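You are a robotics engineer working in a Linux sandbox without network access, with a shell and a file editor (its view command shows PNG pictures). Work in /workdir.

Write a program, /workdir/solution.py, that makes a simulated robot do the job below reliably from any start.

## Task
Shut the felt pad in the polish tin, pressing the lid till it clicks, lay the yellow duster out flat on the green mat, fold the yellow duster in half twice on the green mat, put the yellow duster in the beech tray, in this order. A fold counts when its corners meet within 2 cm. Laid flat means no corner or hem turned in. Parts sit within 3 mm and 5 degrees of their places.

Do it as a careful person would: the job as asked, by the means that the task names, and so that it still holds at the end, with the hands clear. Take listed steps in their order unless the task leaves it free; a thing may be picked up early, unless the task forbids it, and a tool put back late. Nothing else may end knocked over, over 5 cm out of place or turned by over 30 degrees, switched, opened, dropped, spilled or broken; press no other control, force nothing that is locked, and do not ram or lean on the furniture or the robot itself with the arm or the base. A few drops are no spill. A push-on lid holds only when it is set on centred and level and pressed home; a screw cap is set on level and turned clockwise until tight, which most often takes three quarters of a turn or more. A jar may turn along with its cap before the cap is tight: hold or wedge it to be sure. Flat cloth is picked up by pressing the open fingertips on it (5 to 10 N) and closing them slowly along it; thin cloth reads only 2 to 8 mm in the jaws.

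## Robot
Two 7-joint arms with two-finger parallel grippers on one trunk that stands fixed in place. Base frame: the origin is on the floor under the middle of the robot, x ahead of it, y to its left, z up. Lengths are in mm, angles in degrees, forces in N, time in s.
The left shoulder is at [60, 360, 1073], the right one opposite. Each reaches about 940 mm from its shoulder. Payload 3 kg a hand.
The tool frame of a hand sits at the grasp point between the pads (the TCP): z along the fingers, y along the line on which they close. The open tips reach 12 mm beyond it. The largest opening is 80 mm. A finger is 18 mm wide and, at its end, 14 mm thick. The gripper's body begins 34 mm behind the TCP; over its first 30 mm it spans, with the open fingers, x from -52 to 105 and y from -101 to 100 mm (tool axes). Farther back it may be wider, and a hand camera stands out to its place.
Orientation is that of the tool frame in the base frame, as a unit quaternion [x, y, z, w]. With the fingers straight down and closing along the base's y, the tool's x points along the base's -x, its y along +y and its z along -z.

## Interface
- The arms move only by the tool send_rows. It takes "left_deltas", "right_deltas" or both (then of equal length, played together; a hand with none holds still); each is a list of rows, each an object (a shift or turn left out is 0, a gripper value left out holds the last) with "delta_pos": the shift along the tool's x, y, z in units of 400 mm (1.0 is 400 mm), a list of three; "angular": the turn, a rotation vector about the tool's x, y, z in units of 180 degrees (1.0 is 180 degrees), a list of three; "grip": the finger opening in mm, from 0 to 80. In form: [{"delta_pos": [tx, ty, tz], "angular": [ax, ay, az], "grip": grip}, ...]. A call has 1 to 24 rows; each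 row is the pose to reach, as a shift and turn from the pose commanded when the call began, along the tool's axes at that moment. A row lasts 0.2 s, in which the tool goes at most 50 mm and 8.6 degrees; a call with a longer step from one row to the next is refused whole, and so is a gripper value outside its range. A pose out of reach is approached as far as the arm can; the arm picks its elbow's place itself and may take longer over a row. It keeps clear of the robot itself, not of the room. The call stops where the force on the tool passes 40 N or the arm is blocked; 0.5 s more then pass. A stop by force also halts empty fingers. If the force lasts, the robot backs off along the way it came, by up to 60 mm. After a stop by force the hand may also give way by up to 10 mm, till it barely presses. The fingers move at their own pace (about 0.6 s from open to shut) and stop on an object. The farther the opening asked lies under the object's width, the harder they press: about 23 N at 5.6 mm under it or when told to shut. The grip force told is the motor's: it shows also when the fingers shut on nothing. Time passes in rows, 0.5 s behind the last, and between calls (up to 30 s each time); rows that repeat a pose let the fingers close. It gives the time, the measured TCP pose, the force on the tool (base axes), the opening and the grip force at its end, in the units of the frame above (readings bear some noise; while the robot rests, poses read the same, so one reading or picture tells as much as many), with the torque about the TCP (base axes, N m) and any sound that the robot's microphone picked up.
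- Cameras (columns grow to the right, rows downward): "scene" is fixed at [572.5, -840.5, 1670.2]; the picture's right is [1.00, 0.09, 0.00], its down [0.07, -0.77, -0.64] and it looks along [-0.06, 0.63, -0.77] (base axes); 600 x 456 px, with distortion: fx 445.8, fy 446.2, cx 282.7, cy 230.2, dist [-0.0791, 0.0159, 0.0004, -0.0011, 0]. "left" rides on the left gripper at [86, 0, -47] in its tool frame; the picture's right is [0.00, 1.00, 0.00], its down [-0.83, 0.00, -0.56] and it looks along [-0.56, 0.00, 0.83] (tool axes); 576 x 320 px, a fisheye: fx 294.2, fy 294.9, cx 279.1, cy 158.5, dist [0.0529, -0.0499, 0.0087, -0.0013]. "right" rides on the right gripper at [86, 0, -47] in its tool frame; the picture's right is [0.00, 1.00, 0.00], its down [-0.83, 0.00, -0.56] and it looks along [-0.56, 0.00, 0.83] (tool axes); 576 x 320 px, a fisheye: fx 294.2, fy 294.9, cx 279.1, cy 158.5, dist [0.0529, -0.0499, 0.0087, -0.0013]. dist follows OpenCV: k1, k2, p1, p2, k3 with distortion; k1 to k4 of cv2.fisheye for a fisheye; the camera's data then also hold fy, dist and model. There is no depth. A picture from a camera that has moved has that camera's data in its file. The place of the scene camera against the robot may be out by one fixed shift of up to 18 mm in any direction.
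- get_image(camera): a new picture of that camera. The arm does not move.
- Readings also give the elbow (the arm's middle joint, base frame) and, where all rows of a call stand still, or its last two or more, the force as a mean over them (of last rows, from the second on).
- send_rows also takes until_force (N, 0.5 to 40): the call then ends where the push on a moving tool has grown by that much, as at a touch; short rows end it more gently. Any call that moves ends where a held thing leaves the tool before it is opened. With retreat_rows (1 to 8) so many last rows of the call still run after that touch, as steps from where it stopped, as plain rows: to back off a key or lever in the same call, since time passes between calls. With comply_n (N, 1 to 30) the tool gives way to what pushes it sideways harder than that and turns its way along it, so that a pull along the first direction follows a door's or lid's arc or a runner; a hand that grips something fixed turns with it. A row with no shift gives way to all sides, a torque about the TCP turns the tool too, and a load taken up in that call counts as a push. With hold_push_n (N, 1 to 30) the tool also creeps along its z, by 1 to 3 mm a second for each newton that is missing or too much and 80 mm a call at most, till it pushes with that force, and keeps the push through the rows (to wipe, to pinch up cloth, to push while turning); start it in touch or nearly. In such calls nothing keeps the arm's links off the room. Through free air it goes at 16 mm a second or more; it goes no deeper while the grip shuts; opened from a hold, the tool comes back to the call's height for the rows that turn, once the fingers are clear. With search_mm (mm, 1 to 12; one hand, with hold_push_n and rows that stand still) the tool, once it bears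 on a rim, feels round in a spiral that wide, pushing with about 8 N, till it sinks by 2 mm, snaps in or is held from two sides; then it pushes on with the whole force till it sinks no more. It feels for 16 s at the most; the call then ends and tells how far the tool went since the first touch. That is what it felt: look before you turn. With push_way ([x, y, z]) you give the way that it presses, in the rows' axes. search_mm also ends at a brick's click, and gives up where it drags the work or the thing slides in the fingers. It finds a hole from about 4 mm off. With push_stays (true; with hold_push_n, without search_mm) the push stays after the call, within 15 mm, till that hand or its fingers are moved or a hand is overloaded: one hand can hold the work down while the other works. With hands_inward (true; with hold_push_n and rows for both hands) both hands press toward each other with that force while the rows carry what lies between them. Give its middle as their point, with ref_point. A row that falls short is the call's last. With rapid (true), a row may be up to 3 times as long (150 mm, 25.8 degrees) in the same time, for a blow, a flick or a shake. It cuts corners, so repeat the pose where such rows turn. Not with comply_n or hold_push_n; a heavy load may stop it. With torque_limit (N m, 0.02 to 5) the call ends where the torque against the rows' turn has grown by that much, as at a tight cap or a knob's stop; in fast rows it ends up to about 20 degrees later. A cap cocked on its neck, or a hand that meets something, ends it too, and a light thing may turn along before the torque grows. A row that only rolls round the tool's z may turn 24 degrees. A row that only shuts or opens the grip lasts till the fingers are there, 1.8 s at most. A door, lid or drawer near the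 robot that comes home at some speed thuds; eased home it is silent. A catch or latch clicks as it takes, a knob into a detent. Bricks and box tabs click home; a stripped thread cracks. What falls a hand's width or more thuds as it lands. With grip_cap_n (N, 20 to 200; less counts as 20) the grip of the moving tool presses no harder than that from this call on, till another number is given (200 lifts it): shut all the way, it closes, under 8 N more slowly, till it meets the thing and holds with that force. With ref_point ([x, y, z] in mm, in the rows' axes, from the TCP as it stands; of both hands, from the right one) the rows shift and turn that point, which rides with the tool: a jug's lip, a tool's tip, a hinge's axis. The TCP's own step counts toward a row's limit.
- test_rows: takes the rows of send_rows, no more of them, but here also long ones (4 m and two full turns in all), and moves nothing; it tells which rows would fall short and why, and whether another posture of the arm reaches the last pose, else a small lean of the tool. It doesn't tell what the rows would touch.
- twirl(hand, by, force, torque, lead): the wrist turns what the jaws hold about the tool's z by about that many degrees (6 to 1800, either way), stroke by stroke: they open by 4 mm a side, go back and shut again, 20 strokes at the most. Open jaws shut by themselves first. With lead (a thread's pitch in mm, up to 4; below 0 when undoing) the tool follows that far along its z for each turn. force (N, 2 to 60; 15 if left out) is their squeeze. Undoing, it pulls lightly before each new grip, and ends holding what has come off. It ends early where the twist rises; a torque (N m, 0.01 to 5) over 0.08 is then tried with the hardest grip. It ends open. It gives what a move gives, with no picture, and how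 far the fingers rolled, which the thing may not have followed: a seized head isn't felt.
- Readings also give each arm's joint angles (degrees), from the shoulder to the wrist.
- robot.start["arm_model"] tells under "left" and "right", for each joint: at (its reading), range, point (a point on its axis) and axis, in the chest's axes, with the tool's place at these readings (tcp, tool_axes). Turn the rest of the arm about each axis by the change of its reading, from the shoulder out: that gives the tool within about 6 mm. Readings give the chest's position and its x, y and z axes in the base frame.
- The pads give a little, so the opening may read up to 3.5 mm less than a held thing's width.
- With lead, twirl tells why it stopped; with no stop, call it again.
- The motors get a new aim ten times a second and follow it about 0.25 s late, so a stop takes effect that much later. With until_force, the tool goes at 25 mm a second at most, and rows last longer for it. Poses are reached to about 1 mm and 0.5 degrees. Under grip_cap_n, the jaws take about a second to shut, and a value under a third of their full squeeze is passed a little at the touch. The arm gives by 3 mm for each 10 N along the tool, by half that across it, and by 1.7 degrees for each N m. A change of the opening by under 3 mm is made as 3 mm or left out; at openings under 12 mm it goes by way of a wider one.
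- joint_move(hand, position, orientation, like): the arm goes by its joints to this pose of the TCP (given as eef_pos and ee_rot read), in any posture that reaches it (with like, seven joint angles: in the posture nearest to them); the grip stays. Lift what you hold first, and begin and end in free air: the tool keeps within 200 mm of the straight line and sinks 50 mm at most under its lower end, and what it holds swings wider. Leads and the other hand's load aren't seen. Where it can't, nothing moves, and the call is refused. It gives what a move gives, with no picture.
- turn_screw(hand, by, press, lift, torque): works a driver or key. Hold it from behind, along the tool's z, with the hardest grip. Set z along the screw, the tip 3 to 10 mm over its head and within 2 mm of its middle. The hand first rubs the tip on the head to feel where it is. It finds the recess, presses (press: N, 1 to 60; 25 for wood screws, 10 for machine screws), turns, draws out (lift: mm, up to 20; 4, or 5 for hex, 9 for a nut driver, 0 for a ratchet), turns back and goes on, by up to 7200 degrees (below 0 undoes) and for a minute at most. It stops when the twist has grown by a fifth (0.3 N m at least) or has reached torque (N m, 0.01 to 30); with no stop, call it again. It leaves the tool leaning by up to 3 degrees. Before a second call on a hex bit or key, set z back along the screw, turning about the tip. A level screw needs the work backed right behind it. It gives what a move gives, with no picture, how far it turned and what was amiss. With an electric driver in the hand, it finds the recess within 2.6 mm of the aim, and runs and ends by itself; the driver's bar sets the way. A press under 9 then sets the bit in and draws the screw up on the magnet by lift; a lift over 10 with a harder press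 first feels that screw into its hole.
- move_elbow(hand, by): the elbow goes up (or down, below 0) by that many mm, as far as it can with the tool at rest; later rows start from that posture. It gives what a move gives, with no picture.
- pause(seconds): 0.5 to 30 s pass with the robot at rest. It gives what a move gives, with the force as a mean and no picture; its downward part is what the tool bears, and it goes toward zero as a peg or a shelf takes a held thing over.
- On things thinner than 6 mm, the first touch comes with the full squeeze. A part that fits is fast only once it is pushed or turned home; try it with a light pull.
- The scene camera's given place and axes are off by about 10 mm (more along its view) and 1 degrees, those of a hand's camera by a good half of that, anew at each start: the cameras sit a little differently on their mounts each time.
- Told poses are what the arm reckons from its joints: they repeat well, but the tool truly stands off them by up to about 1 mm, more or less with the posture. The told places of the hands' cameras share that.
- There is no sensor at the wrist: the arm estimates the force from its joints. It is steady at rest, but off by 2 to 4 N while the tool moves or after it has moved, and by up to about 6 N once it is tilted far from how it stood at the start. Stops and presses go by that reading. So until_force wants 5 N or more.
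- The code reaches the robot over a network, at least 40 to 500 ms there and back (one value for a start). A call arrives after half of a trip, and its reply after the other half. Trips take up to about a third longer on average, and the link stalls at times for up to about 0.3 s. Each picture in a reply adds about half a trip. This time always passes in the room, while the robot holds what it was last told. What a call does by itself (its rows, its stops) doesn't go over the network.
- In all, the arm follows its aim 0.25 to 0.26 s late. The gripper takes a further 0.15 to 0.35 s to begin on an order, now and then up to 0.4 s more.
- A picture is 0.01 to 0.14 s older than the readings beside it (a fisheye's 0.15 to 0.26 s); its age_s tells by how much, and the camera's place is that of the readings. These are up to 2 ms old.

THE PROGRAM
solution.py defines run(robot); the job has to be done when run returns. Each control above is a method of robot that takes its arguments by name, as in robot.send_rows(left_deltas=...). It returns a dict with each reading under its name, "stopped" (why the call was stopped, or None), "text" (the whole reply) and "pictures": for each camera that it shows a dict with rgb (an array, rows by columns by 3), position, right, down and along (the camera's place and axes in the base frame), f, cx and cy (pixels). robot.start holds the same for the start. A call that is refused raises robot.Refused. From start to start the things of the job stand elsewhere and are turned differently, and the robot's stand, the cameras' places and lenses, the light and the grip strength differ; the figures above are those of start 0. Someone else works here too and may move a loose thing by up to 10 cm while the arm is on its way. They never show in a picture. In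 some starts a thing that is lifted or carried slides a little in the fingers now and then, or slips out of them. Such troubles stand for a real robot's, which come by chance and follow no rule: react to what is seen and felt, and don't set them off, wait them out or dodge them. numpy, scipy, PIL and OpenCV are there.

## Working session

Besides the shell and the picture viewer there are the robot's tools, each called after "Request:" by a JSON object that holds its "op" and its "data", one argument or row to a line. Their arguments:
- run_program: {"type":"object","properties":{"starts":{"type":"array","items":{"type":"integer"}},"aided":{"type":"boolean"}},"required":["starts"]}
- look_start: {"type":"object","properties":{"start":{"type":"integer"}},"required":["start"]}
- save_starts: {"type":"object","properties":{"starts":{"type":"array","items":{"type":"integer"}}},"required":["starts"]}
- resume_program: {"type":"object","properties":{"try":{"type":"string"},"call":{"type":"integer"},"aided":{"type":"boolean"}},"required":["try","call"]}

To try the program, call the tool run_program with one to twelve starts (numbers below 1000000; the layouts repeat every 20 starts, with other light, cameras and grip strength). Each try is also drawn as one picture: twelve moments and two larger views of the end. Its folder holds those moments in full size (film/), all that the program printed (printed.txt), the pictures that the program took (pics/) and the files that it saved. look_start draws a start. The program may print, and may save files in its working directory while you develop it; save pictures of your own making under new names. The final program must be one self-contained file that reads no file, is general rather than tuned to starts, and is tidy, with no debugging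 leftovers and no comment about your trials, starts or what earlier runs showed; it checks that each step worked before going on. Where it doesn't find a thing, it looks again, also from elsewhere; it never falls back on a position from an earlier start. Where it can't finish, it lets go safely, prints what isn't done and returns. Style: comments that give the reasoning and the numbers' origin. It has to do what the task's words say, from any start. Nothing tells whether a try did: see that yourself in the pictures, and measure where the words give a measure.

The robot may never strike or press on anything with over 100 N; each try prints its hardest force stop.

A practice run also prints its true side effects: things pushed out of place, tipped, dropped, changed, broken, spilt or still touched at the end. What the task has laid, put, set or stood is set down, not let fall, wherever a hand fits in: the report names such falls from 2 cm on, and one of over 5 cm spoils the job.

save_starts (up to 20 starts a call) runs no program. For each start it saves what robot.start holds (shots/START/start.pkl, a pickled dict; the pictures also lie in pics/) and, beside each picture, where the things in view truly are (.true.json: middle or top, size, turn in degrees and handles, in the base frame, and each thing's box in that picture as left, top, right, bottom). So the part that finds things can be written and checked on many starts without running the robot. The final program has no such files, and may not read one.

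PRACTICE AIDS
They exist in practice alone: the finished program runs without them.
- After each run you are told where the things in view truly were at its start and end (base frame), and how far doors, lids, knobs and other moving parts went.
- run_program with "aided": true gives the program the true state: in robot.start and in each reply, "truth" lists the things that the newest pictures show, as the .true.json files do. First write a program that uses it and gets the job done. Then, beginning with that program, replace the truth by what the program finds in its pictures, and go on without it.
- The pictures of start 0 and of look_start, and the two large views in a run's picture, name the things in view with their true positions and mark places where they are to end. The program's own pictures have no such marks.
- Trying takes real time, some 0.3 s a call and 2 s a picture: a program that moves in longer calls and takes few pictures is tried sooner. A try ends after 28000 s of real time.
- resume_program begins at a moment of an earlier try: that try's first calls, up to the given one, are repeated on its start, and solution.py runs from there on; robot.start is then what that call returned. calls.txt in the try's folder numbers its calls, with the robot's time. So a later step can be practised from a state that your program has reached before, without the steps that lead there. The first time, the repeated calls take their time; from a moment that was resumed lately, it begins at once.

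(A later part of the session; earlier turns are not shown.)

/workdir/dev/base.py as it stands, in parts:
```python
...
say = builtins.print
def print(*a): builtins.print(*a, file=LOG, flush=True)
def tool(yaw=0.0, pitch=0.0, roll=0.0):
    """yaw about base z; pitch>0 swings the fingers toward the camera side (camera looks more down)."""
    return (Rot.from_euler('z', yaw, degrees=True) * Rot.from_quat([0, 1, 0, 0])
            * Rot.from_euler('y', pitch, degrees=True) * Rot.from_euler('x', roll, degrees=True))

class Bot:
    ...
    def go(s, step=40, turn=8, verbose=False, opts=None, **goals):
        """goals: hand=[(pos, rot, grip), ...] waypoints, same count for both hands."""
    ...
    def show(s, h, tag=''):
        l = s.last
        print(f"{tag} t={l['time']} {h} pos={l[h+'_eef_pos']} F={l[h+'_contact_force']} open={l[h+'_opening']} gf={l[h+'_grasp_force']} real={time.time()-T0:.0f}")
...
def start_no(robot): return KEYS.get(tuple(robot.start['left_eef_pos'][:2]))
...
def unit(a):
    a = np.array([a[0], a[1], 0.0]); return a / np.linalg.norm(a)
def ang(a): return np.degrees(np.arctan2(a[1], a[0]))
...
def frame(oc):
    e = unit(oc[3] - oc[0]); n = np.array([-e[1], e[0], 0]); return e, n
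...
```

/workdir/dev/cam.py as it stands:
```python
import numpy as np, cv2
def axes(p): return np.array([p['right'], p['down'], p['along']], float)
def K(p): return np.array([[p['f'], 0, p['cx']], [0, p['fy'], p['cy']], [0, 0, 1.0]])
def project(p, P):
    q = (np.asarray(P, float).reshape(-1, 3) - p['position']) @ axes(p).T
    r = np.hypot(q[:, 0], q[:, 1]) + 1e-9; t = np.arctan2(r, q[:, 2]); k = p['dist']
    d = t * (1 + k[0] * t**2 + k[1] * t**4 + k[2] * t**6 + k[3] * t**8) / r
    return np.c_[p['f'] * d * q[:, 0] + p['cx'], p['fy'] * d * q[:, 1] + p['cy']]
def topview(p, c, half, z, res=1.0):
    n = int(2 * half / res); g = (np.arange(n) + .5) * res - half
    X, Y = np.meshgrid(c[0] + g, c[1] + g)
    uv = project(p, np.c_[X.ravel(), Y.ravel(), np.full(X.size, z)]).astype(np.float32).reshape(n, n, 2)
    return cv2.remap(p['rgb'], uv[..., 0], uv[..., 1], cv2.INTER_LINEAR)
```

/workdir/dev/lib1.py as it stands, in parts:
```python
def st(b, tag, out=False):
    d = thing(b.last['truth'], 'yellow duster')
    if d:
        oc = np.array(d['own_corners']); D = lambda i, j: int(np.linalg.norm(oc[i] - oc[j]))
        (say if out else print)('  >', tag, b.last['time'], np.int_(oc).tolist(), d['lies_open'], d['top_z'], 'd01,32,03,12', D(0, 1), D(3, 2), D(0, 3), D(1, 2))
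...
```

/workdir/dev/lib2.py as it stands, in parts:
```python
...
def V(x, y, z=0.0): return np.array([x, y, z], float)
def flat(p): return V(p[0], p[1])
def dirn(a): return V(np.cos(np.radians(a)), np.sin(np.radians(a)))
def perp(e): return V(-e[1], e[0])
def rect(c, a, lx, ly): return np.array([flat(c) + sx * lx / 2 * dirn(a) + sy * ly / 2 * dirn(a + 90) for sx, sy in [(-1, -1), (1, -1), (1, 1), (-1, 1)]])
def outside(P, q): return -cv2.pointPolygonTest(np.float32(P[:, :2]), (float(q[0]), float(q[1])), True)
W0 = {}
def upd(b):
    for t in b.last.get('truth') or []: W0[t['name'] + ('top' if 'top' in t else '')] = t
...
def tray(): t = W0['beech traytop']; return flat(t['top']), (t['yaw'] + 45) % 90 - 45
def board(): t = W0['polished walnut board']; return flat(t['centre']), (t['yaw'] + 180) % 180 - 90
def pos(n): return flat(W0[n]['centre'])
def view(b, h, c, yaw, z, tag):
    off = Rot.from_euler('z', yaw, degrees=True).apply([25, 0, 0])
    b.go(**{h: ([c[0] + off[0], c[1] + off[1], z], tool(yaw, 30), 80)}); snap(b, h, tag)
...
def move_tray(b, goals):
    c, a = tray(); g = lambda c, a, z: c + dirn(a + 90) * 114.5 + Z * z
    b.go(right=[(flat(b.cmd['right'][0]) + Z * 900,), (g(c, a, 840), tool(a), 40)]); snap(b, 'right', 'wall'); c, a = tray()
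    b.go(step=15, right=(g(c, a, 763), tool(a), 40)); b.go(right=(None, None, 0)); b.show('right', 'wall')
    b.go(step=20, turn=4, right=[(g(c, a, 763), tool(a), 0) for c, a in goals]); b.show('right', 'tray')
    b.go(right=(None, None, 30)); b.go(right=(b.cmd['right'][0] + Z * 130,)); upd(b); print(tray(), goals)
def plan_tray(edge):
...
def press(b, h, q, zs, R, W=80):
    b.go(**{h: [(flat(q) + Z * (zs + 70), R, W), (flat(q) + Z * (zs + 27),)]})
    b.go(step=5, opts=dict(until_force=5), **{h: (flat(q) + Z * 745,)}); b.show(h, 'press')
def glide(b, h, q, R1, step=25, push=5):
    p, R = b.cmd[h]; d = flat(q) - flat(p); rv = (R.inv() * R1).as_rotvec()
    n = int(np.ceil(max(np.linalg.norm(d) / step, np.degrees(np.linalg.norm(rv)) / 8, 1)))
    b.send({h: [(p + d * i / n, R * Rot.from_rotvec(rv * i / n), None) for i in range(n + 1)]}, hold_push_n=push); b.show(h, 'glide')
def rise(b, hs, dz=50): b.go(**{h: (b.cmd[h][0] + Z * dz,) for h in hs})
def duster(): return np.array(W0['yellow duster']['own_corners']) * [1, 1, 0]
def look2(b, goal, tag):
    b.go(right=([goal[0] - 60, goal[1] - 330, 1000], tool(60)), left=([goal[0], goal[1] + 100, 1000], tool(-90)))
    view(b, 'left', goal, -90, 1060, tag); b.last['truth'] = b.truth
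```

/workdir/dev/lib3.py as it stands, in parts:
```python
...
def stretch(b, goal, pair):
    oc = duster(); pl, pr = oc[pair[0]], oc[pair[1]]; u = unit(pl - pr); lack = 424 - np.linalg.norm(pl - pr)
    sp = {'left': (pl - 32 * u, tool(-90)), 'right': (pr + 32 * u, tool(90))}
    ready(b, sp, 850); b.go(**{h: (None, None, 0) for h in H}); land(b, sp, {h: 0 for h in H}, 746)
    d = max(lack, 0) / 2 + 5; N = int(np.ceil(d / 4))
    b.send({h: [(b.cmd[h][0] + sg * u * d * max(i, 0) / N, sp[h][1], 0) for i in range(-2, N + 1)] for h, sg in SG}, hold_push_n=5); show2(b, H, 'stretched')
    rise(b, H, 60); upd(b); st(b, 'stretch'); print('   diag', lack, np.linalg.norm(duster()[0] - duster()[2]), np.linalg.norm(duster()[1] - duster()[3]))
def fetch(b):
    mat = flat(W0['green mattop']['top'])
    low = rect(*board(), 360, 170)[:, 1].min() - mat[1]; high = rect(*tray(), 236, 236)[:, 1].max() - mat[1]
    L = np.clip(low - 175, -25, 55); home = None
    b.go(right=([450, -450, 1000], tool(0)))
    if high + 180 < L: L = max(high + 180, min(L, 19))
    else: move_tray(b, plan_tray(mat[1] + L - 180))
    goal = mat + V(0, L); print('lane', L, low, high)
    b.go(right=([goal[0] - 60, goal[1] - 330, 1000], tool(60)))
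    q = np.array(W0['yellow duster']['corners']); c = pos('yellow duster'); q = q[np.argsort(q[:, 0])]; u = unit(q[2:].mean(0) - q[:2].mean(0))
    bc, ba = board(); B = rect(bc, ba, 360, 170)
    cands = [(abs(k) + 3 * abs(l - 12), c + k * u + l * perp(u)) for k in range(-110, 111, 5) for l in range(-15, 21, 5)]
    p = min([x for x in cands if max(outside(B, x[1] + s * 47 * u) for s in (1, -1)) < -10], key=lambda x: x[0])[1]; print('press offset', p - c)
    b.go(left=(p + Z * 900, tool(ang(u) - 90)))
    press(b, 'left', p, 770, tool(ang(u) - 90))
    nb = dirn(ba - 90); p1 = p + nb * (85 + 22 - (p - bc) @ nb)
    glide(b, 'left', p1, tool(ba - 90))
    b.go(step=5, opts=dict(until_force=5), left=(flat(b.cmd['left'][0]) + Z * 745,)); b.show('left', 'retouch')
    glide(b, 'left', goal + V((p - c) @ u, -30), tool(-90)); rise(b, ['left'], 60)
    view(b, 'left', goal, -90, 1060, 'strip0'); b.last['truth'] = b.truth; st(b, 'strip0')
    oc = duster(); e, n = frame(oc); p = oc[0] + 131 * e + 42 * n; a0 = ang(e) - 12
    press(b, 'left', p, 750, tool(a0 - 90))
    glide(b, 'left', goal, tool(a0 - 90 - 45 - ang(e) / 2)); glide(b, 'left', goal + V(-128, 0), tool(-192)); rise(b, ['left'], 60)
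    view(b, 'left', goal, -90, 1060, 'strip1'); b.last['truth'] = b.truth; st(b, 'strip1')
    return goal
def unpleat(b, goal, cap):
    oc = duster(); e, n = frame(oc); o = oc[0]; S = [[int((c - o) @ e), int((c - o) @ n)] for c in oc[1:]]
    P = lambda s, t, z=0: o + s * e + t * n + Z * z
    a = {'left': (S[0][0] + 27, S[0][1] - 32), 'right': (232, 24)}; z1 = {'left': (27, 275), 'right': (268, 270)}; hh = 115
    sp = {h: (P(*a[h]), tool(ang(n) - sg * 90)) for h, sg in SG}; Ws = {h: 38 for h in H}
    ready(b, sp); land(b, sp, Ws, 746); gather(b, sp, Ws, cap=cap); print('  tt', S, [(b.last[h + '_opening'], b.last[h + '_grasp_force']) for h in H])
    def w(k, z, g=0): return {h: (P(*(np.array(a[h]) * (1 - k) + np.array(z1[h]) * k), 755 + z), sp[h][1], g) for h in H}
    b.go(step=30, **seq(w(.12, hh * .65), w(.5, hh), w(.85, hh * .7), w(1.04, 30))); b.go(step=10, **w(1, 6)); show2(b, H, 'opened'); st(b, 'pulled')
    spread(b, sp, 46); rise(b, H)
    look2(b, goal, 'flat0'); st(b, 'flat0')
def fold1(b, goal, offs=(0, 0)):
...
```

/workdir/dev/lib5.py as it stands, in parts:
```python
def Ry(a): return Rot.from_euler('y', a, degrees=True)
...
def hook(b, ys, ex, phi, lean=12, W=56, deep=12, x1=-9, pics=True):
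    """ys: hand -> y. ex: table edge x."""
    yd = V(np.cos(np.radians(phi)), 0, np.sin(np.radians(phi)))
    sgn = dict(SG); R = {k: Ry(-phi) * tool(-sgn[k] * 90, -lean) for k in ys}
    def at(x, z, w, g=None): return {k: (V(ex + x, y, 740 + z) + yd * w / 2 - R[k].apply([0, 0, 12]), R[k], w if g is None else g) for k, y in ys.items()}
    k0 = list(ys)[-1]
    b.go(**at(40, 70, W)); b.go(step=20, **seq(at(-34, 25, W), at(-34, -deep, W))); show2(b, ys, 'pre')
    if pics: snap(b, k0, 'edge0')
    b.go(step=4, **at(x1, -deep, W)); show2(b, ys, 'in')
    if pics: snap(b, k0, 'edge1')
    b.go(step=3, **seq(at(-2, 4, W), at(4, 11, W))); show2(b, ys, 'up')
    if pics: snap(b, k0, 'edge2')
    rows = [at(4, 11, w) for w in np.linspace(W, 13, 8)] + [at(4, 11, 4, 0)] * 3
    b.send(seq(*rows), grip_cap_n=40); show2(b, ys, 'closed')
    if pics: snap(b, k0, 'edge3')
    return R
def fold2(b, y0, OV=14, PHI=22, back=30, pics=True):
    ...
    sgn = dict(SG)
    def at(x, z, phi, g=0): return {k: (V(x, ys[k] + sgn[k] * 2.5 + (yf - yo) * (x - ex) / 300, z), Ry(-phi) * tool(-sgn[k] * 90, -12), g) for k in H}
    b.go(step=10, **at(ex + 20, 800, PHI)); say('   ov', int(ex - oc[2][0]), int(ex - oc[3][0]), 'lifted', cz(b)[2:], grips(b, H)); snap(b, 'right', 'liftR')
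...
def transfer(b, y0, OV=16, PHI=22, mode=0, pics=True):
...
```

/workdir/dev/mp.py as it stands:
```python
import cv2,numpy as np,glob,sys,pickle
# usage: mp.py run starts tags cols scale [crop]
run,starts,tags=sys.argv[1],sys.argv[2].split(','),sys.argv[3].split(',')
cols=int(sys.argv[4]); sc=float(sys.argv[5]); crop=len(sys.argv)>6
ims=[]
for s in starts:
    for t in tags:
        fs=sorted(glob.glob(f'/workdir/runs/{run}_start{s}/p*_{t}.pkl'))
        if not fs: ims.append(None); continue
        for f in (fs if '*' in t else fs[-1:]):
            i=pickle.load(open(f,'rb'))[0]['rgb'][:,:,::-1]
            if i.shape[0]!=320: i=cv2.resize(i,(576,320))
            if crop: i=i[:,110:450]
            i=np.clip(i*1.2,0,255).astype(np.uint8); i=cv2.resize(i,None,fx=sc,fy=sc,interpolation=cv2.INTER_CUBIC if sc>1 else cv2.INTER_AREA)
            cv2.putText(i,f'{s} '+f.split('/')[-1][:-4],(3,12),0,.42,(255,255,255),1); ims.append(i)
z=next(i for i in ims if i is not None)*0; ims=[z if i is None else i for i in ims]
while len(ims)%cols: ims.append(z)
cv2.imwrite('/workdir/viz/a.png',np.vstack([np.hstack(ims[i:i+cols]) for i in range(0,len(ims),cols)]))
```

```bash
cd /workdir; R=$(ls runs | tail -1 | cut -c1-3); python dev/mp.py $R 20 downL,fold2,packet,edge0,edge1,edge2,edge3,final 4 0.9 c; cut -c1-200 runs/${R}_start20/log.txt | tail -22
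```

```text
up t=177.8 right pos=[328.9, -75.6, 772.6] F=[-1.4, -0.7, -0.2] open=56.1 gf=0.2 real=49
closed t=180.7 left pos=[304.0, 34.7, 762.7] F=[1.0, 0.8, 1.0] open=5.0 gf=6.0 real=58
closed t=180.7 right pos=[305.0, -75.6, 763.0] F=[0.0, 0.2, 3.2] open=2.6 gf=36.7 real=58
  > down2 187.3 [[590, -84, 741], [587, -88, 745], [569, -90, 780], [566, -87, 776]] 0.26 782.0 d01,32,03,12 6 5 42 39
down t=187.3 left pos=[563.6, 33.7, 769.2] F=[-0.6, 1.3, 1.2] open=3.0 gf=36.8 real=84
down t=187.3 right pos=[564.3, -76.3, 770.7] F=[0.0, 1.3, 1.8] open=2.6 gf=36.9 real=84
  > fold2 194.1 [[595, -83, 741], [593, -87, 742], [599, -92, 744], [593, -88, 746]] 0.28 766.0 d01,32,03,12 4 7 7 8
press t=203.8 right pos=[523.7, -14.6, 757.1] F=[0.9, -0.8, 2.8] open=59.7 gf=0.1 real=107
glide t=206.3 right pos=[361.4, -99.4, 756.6] F=[2.5, 1.0, 5.6] open=59.7 gf=0.1 real=115
  off right 2.3 [ 361.  -100.4  814.6] [361.4 -99.4 816.6] []
     then 2.2
pre t=215.2 right pos=[290.2, -99.7, 750.1] F=[0.3, 0.1, 1.4] open=55.8 gf=0.1 real=127
in t=217.7 right pos=[315.1, -100.2, 750.3] F=[-0.8, 0.6, 0.3] open=55.8 gf=0.1 real=133
up t=220.8 right pos=[328.9, -99.9, 773.2] F=[-1.3, 0.6, 0.5] open=55.8 gf=0.0 real=144
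closed t=224.0 right pos=[304.4, -99.6, 764.1] F=[0.3, 0.0, 1.3] open=5.0 gf=6.1 real=158
   carry [(4.6, 3)]
  off right 2.6 [ 442.2 -458.8  772.6] [ 442.1 -459.   770. ] []
     then 2.6
  > down3 242.1 [[513, -338, 747], [508, -334, 748], [510, -334, 750], [509, -345, 752]] 0.23 786.0 d01,32,03,12 6 11 9 2
  off right 2.3 [ 441.7 -479.3  827.9] [ 442.4 -479.   830. ] []
     then 2.1
  > final 249.0 [[513, -340, 747], [509, -335, 748], [510, -335, 750], [509, -345, 752]] 0.26 773.0 d01,32,03,12 6 10 8 2
```

View /workdir/viz/a.png

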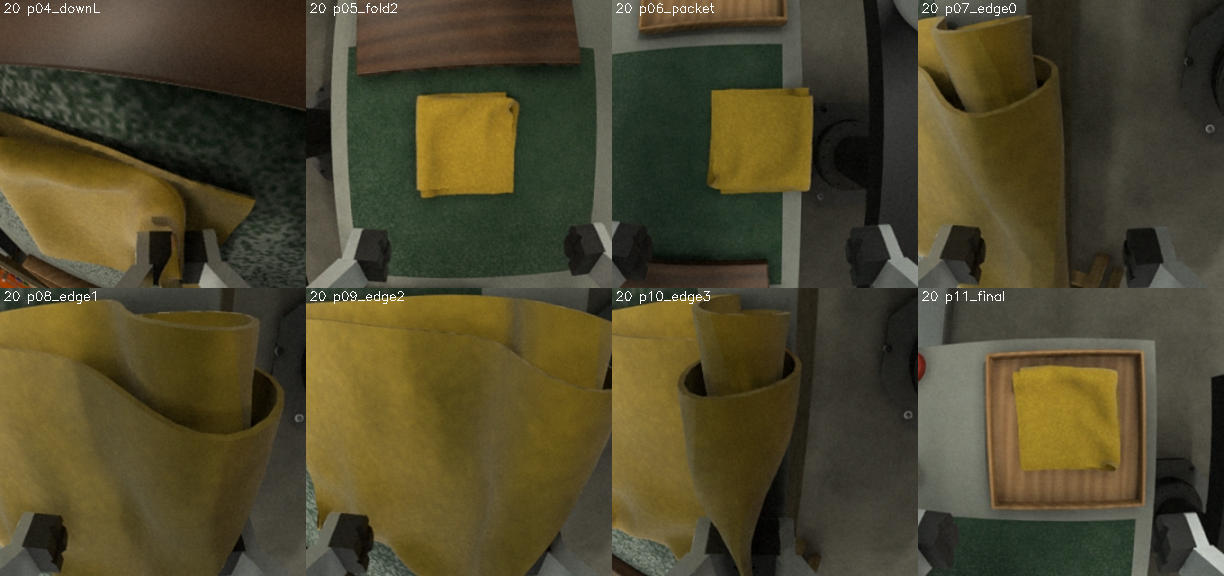

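```bash
cd /workdir; python - <<'E'
s=open('dev/lib3.py').read()
old=s[s.index("def fetch(b):"):s.index("def unpleat")]
new='''HOME = {}
def fetch(b):
    mat = flat(W0['green mattop']['top'])
    low = rect(*board(), 360, 170)[:, 1].min() - mat[1]; high = rect(*tray(), 236, 236)[:, 1].max() - mat[1]
    L = np.clip(low - 175, -30, 40); home = None
    b.go(right=([450, -450, 1000], tool(0)))
    if high + 180 < L: L = max(high + 180, min(L, 19))
    else: way = plan_tray(mat[1] + L - 180); HOME['way'] = way[-2::-1] + [tray()]; move_tray(b, way)
    goal = mat + V(0, L); print('lane', L, low, high)
    b.go(right=([goal[0] - 60, goal[1] - 330, 1000], tool(60)))
    view(b, 'left', pos('yellow duster'), -90, 1060, 'onboard')
    q = np.array(W0['yellow duster']['corners']); c = pos('yellow duster'); q = q[np.argsort(q[:, 0])]; u = unit(q[2:].mean(0) - q[:2].mean(0))
    bc, ba = board(); B = rect(bc, ba, 360, 170)
    cands = [(abs(k) + 3 * abs(l - 12), c + k * u + l * perp(u)) for k in range(-110, 111, 5) for l in range(-15, 21, 5)]
    p = min([x for x in cands if max(outside(B, x[1] + s * 47 * u) for s in (1, -1)) < -10], key=lambda x: x[0])[1]; print('press offset', p - c)
    b.go(left=(p + Z * 900, tool(ang(u) - 90)))
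    press(b, 'left', p, 770, tool(ang(u) - 90))
    nb = dirn(ba - 90); p1 = p + nb * (85 + 22 - (p - bc) @ nb)
    glide(b, 'left', p1, tool(ba - 90))
    b.go(step=5, opts=dict(until_force=5), left=(flat(b.cmd['left'][0]) + Z * 745,)); b.show('left', 'retouch')
    glide(b, 'left', flat(b.cmd['left'][0]) + nb * 60, tool(ba - 90))
    glide(b, 'left', goal + V((p - c) @ u, -30), tool(-90)); rise(b, ['left'], 60)
    if low < L + 170:
        view(b, 'left', board()[0] + V(0, -60), -90, 1060, 'board')
        bc, ba = board(); nb = dirn(ba + 90); sg = -np.sign(ba)
        q = bc - nb * 85 + sg * dirn(ba) * (140 if abs(ba) > 8 else 60); need = L + 175 - low
        b.go(left=[(q - nb * 25 + Z * 850, tool(ba - 90), 0), (q - nb * 25 + Z * 759,)])
        b.go(step=10, left=(q + nb * (need * .85 - 9) + Z * 759,)); b.show('left', 'pushed')
        b.go(left=[(b.cmd['left'][0] - nb * 10,), (b.cmd['left'][0] - nb * 10 + Z * 100,)]); upd(b); say('   board', int(need), (board()[0] - bc).round(), int(board()[1] - ba), int(rect(*board(), 360, 170)[:, 1].min() - mat[1] - L))
    view(b, 'left', goal, -90, 1060, 'strip0'); b.last['truth'] = b.truth; st(b, 'strip0')
    oc = duster(); e, n = frame(oc); p = oc[0] + 131 * e + 42 * n; a0 = ang(e) - 12
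    press(b, 'left', p, 750, tool(a0 - 90))
    glide(b, 'left', goal, tool(a0 - 90 - 45 - ang(e) / 2)); glide(b, 'left', goal + V(-128, 0), tool(-192)); rise(b, ['left'], 60)
    view(b, 'left', goal, -90, 1060, 'strip1'); b.last['truth'] = b.truth; st(b, 'strip1')
    return goal
'''
open('dev/lib3.py','w').write(s.replace(old,new))
s=open('dev/lib5.py').read()
s=s.replace("R = {k: Ry(-phi) * tool(-sgn[k] * 90, -lean) for k in ys}","R = {k: Ry(-phi) * tool(-sgn[k] * 90, -lean * (1 if k == 'left' else .7)) for k in ys}").replace("tool(-sgn[k] * 90, -12), g)","tool(-sgn[k] * 90, -12 if k == 'left' else -8.4), g)")
open('dev/lib5.py','w').write(s)
E
cat > dev/e16.py <<'E'
def run(robot):
    b = Bot(robot); no = start_no(robot); upd(b)
    idx = [1, 10, 15, 4, 13, 17, 9, 6, 2, 16, 19, 12].index(no); OV = [14, 11, 17][idx % 3]; mode = idx % 2
    say('variant', OV, mode); mat = flat(W0['green mattop']['top'])
    view(b, 'left', mat, -90, 1100, 'calL0'); view(b, 'left', mat + V(0, 40), 0, 1060, 'calL1'); view(b, 'left', mat + V(0, 60), 90, 1020, 'calL2'); b.go(left=([mat[0], mat[1] + 400, 1060], tool(0)))
    view(b, 'right', mat, 90, 1100, 'calR0'); view(b, 'right', mat + V(0, -40), 0, 1060, 'calR1'); view(b, 'right', mat + V(0, -60), -90, 1020, 'calR2'); b.go(right=([mat[0], mat[1] - 400, 1060], tool(0)))
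    goal = fetch(b); unpleat(b, goal, 40)
    if W0['yellow duster']['lies_open'] < 0.75: say('unpleat failed'); return
    stretch(b, goal, (1, 3)); stretch(b, goal, (0, 2))
    look2(b, goal, 'flat'); st(b, 'flat'); say('   flat', W0['yellow duster']['lies_open'])
    if not fold1(b, goal): return
    fold2(b, min(np.clip(0, goal[1] - 20, goal[1] + 75), mat[1] + 115), OV, pics=False)
    transfer(b, goal[1] - 40, mode=mode, pics=False)
    if HOME: move_tray(b, HOME['way']); view(b, 'right', tray()[0], 90, 1060, 'end')
E
sh dev/mk.sh dev/base.py dev/cam.py dev/lib1.py dev/lib2.py dev/lib3.py dev/lib4.py dev/lib5.py dev/e16.py
```

```text
(no output)
```

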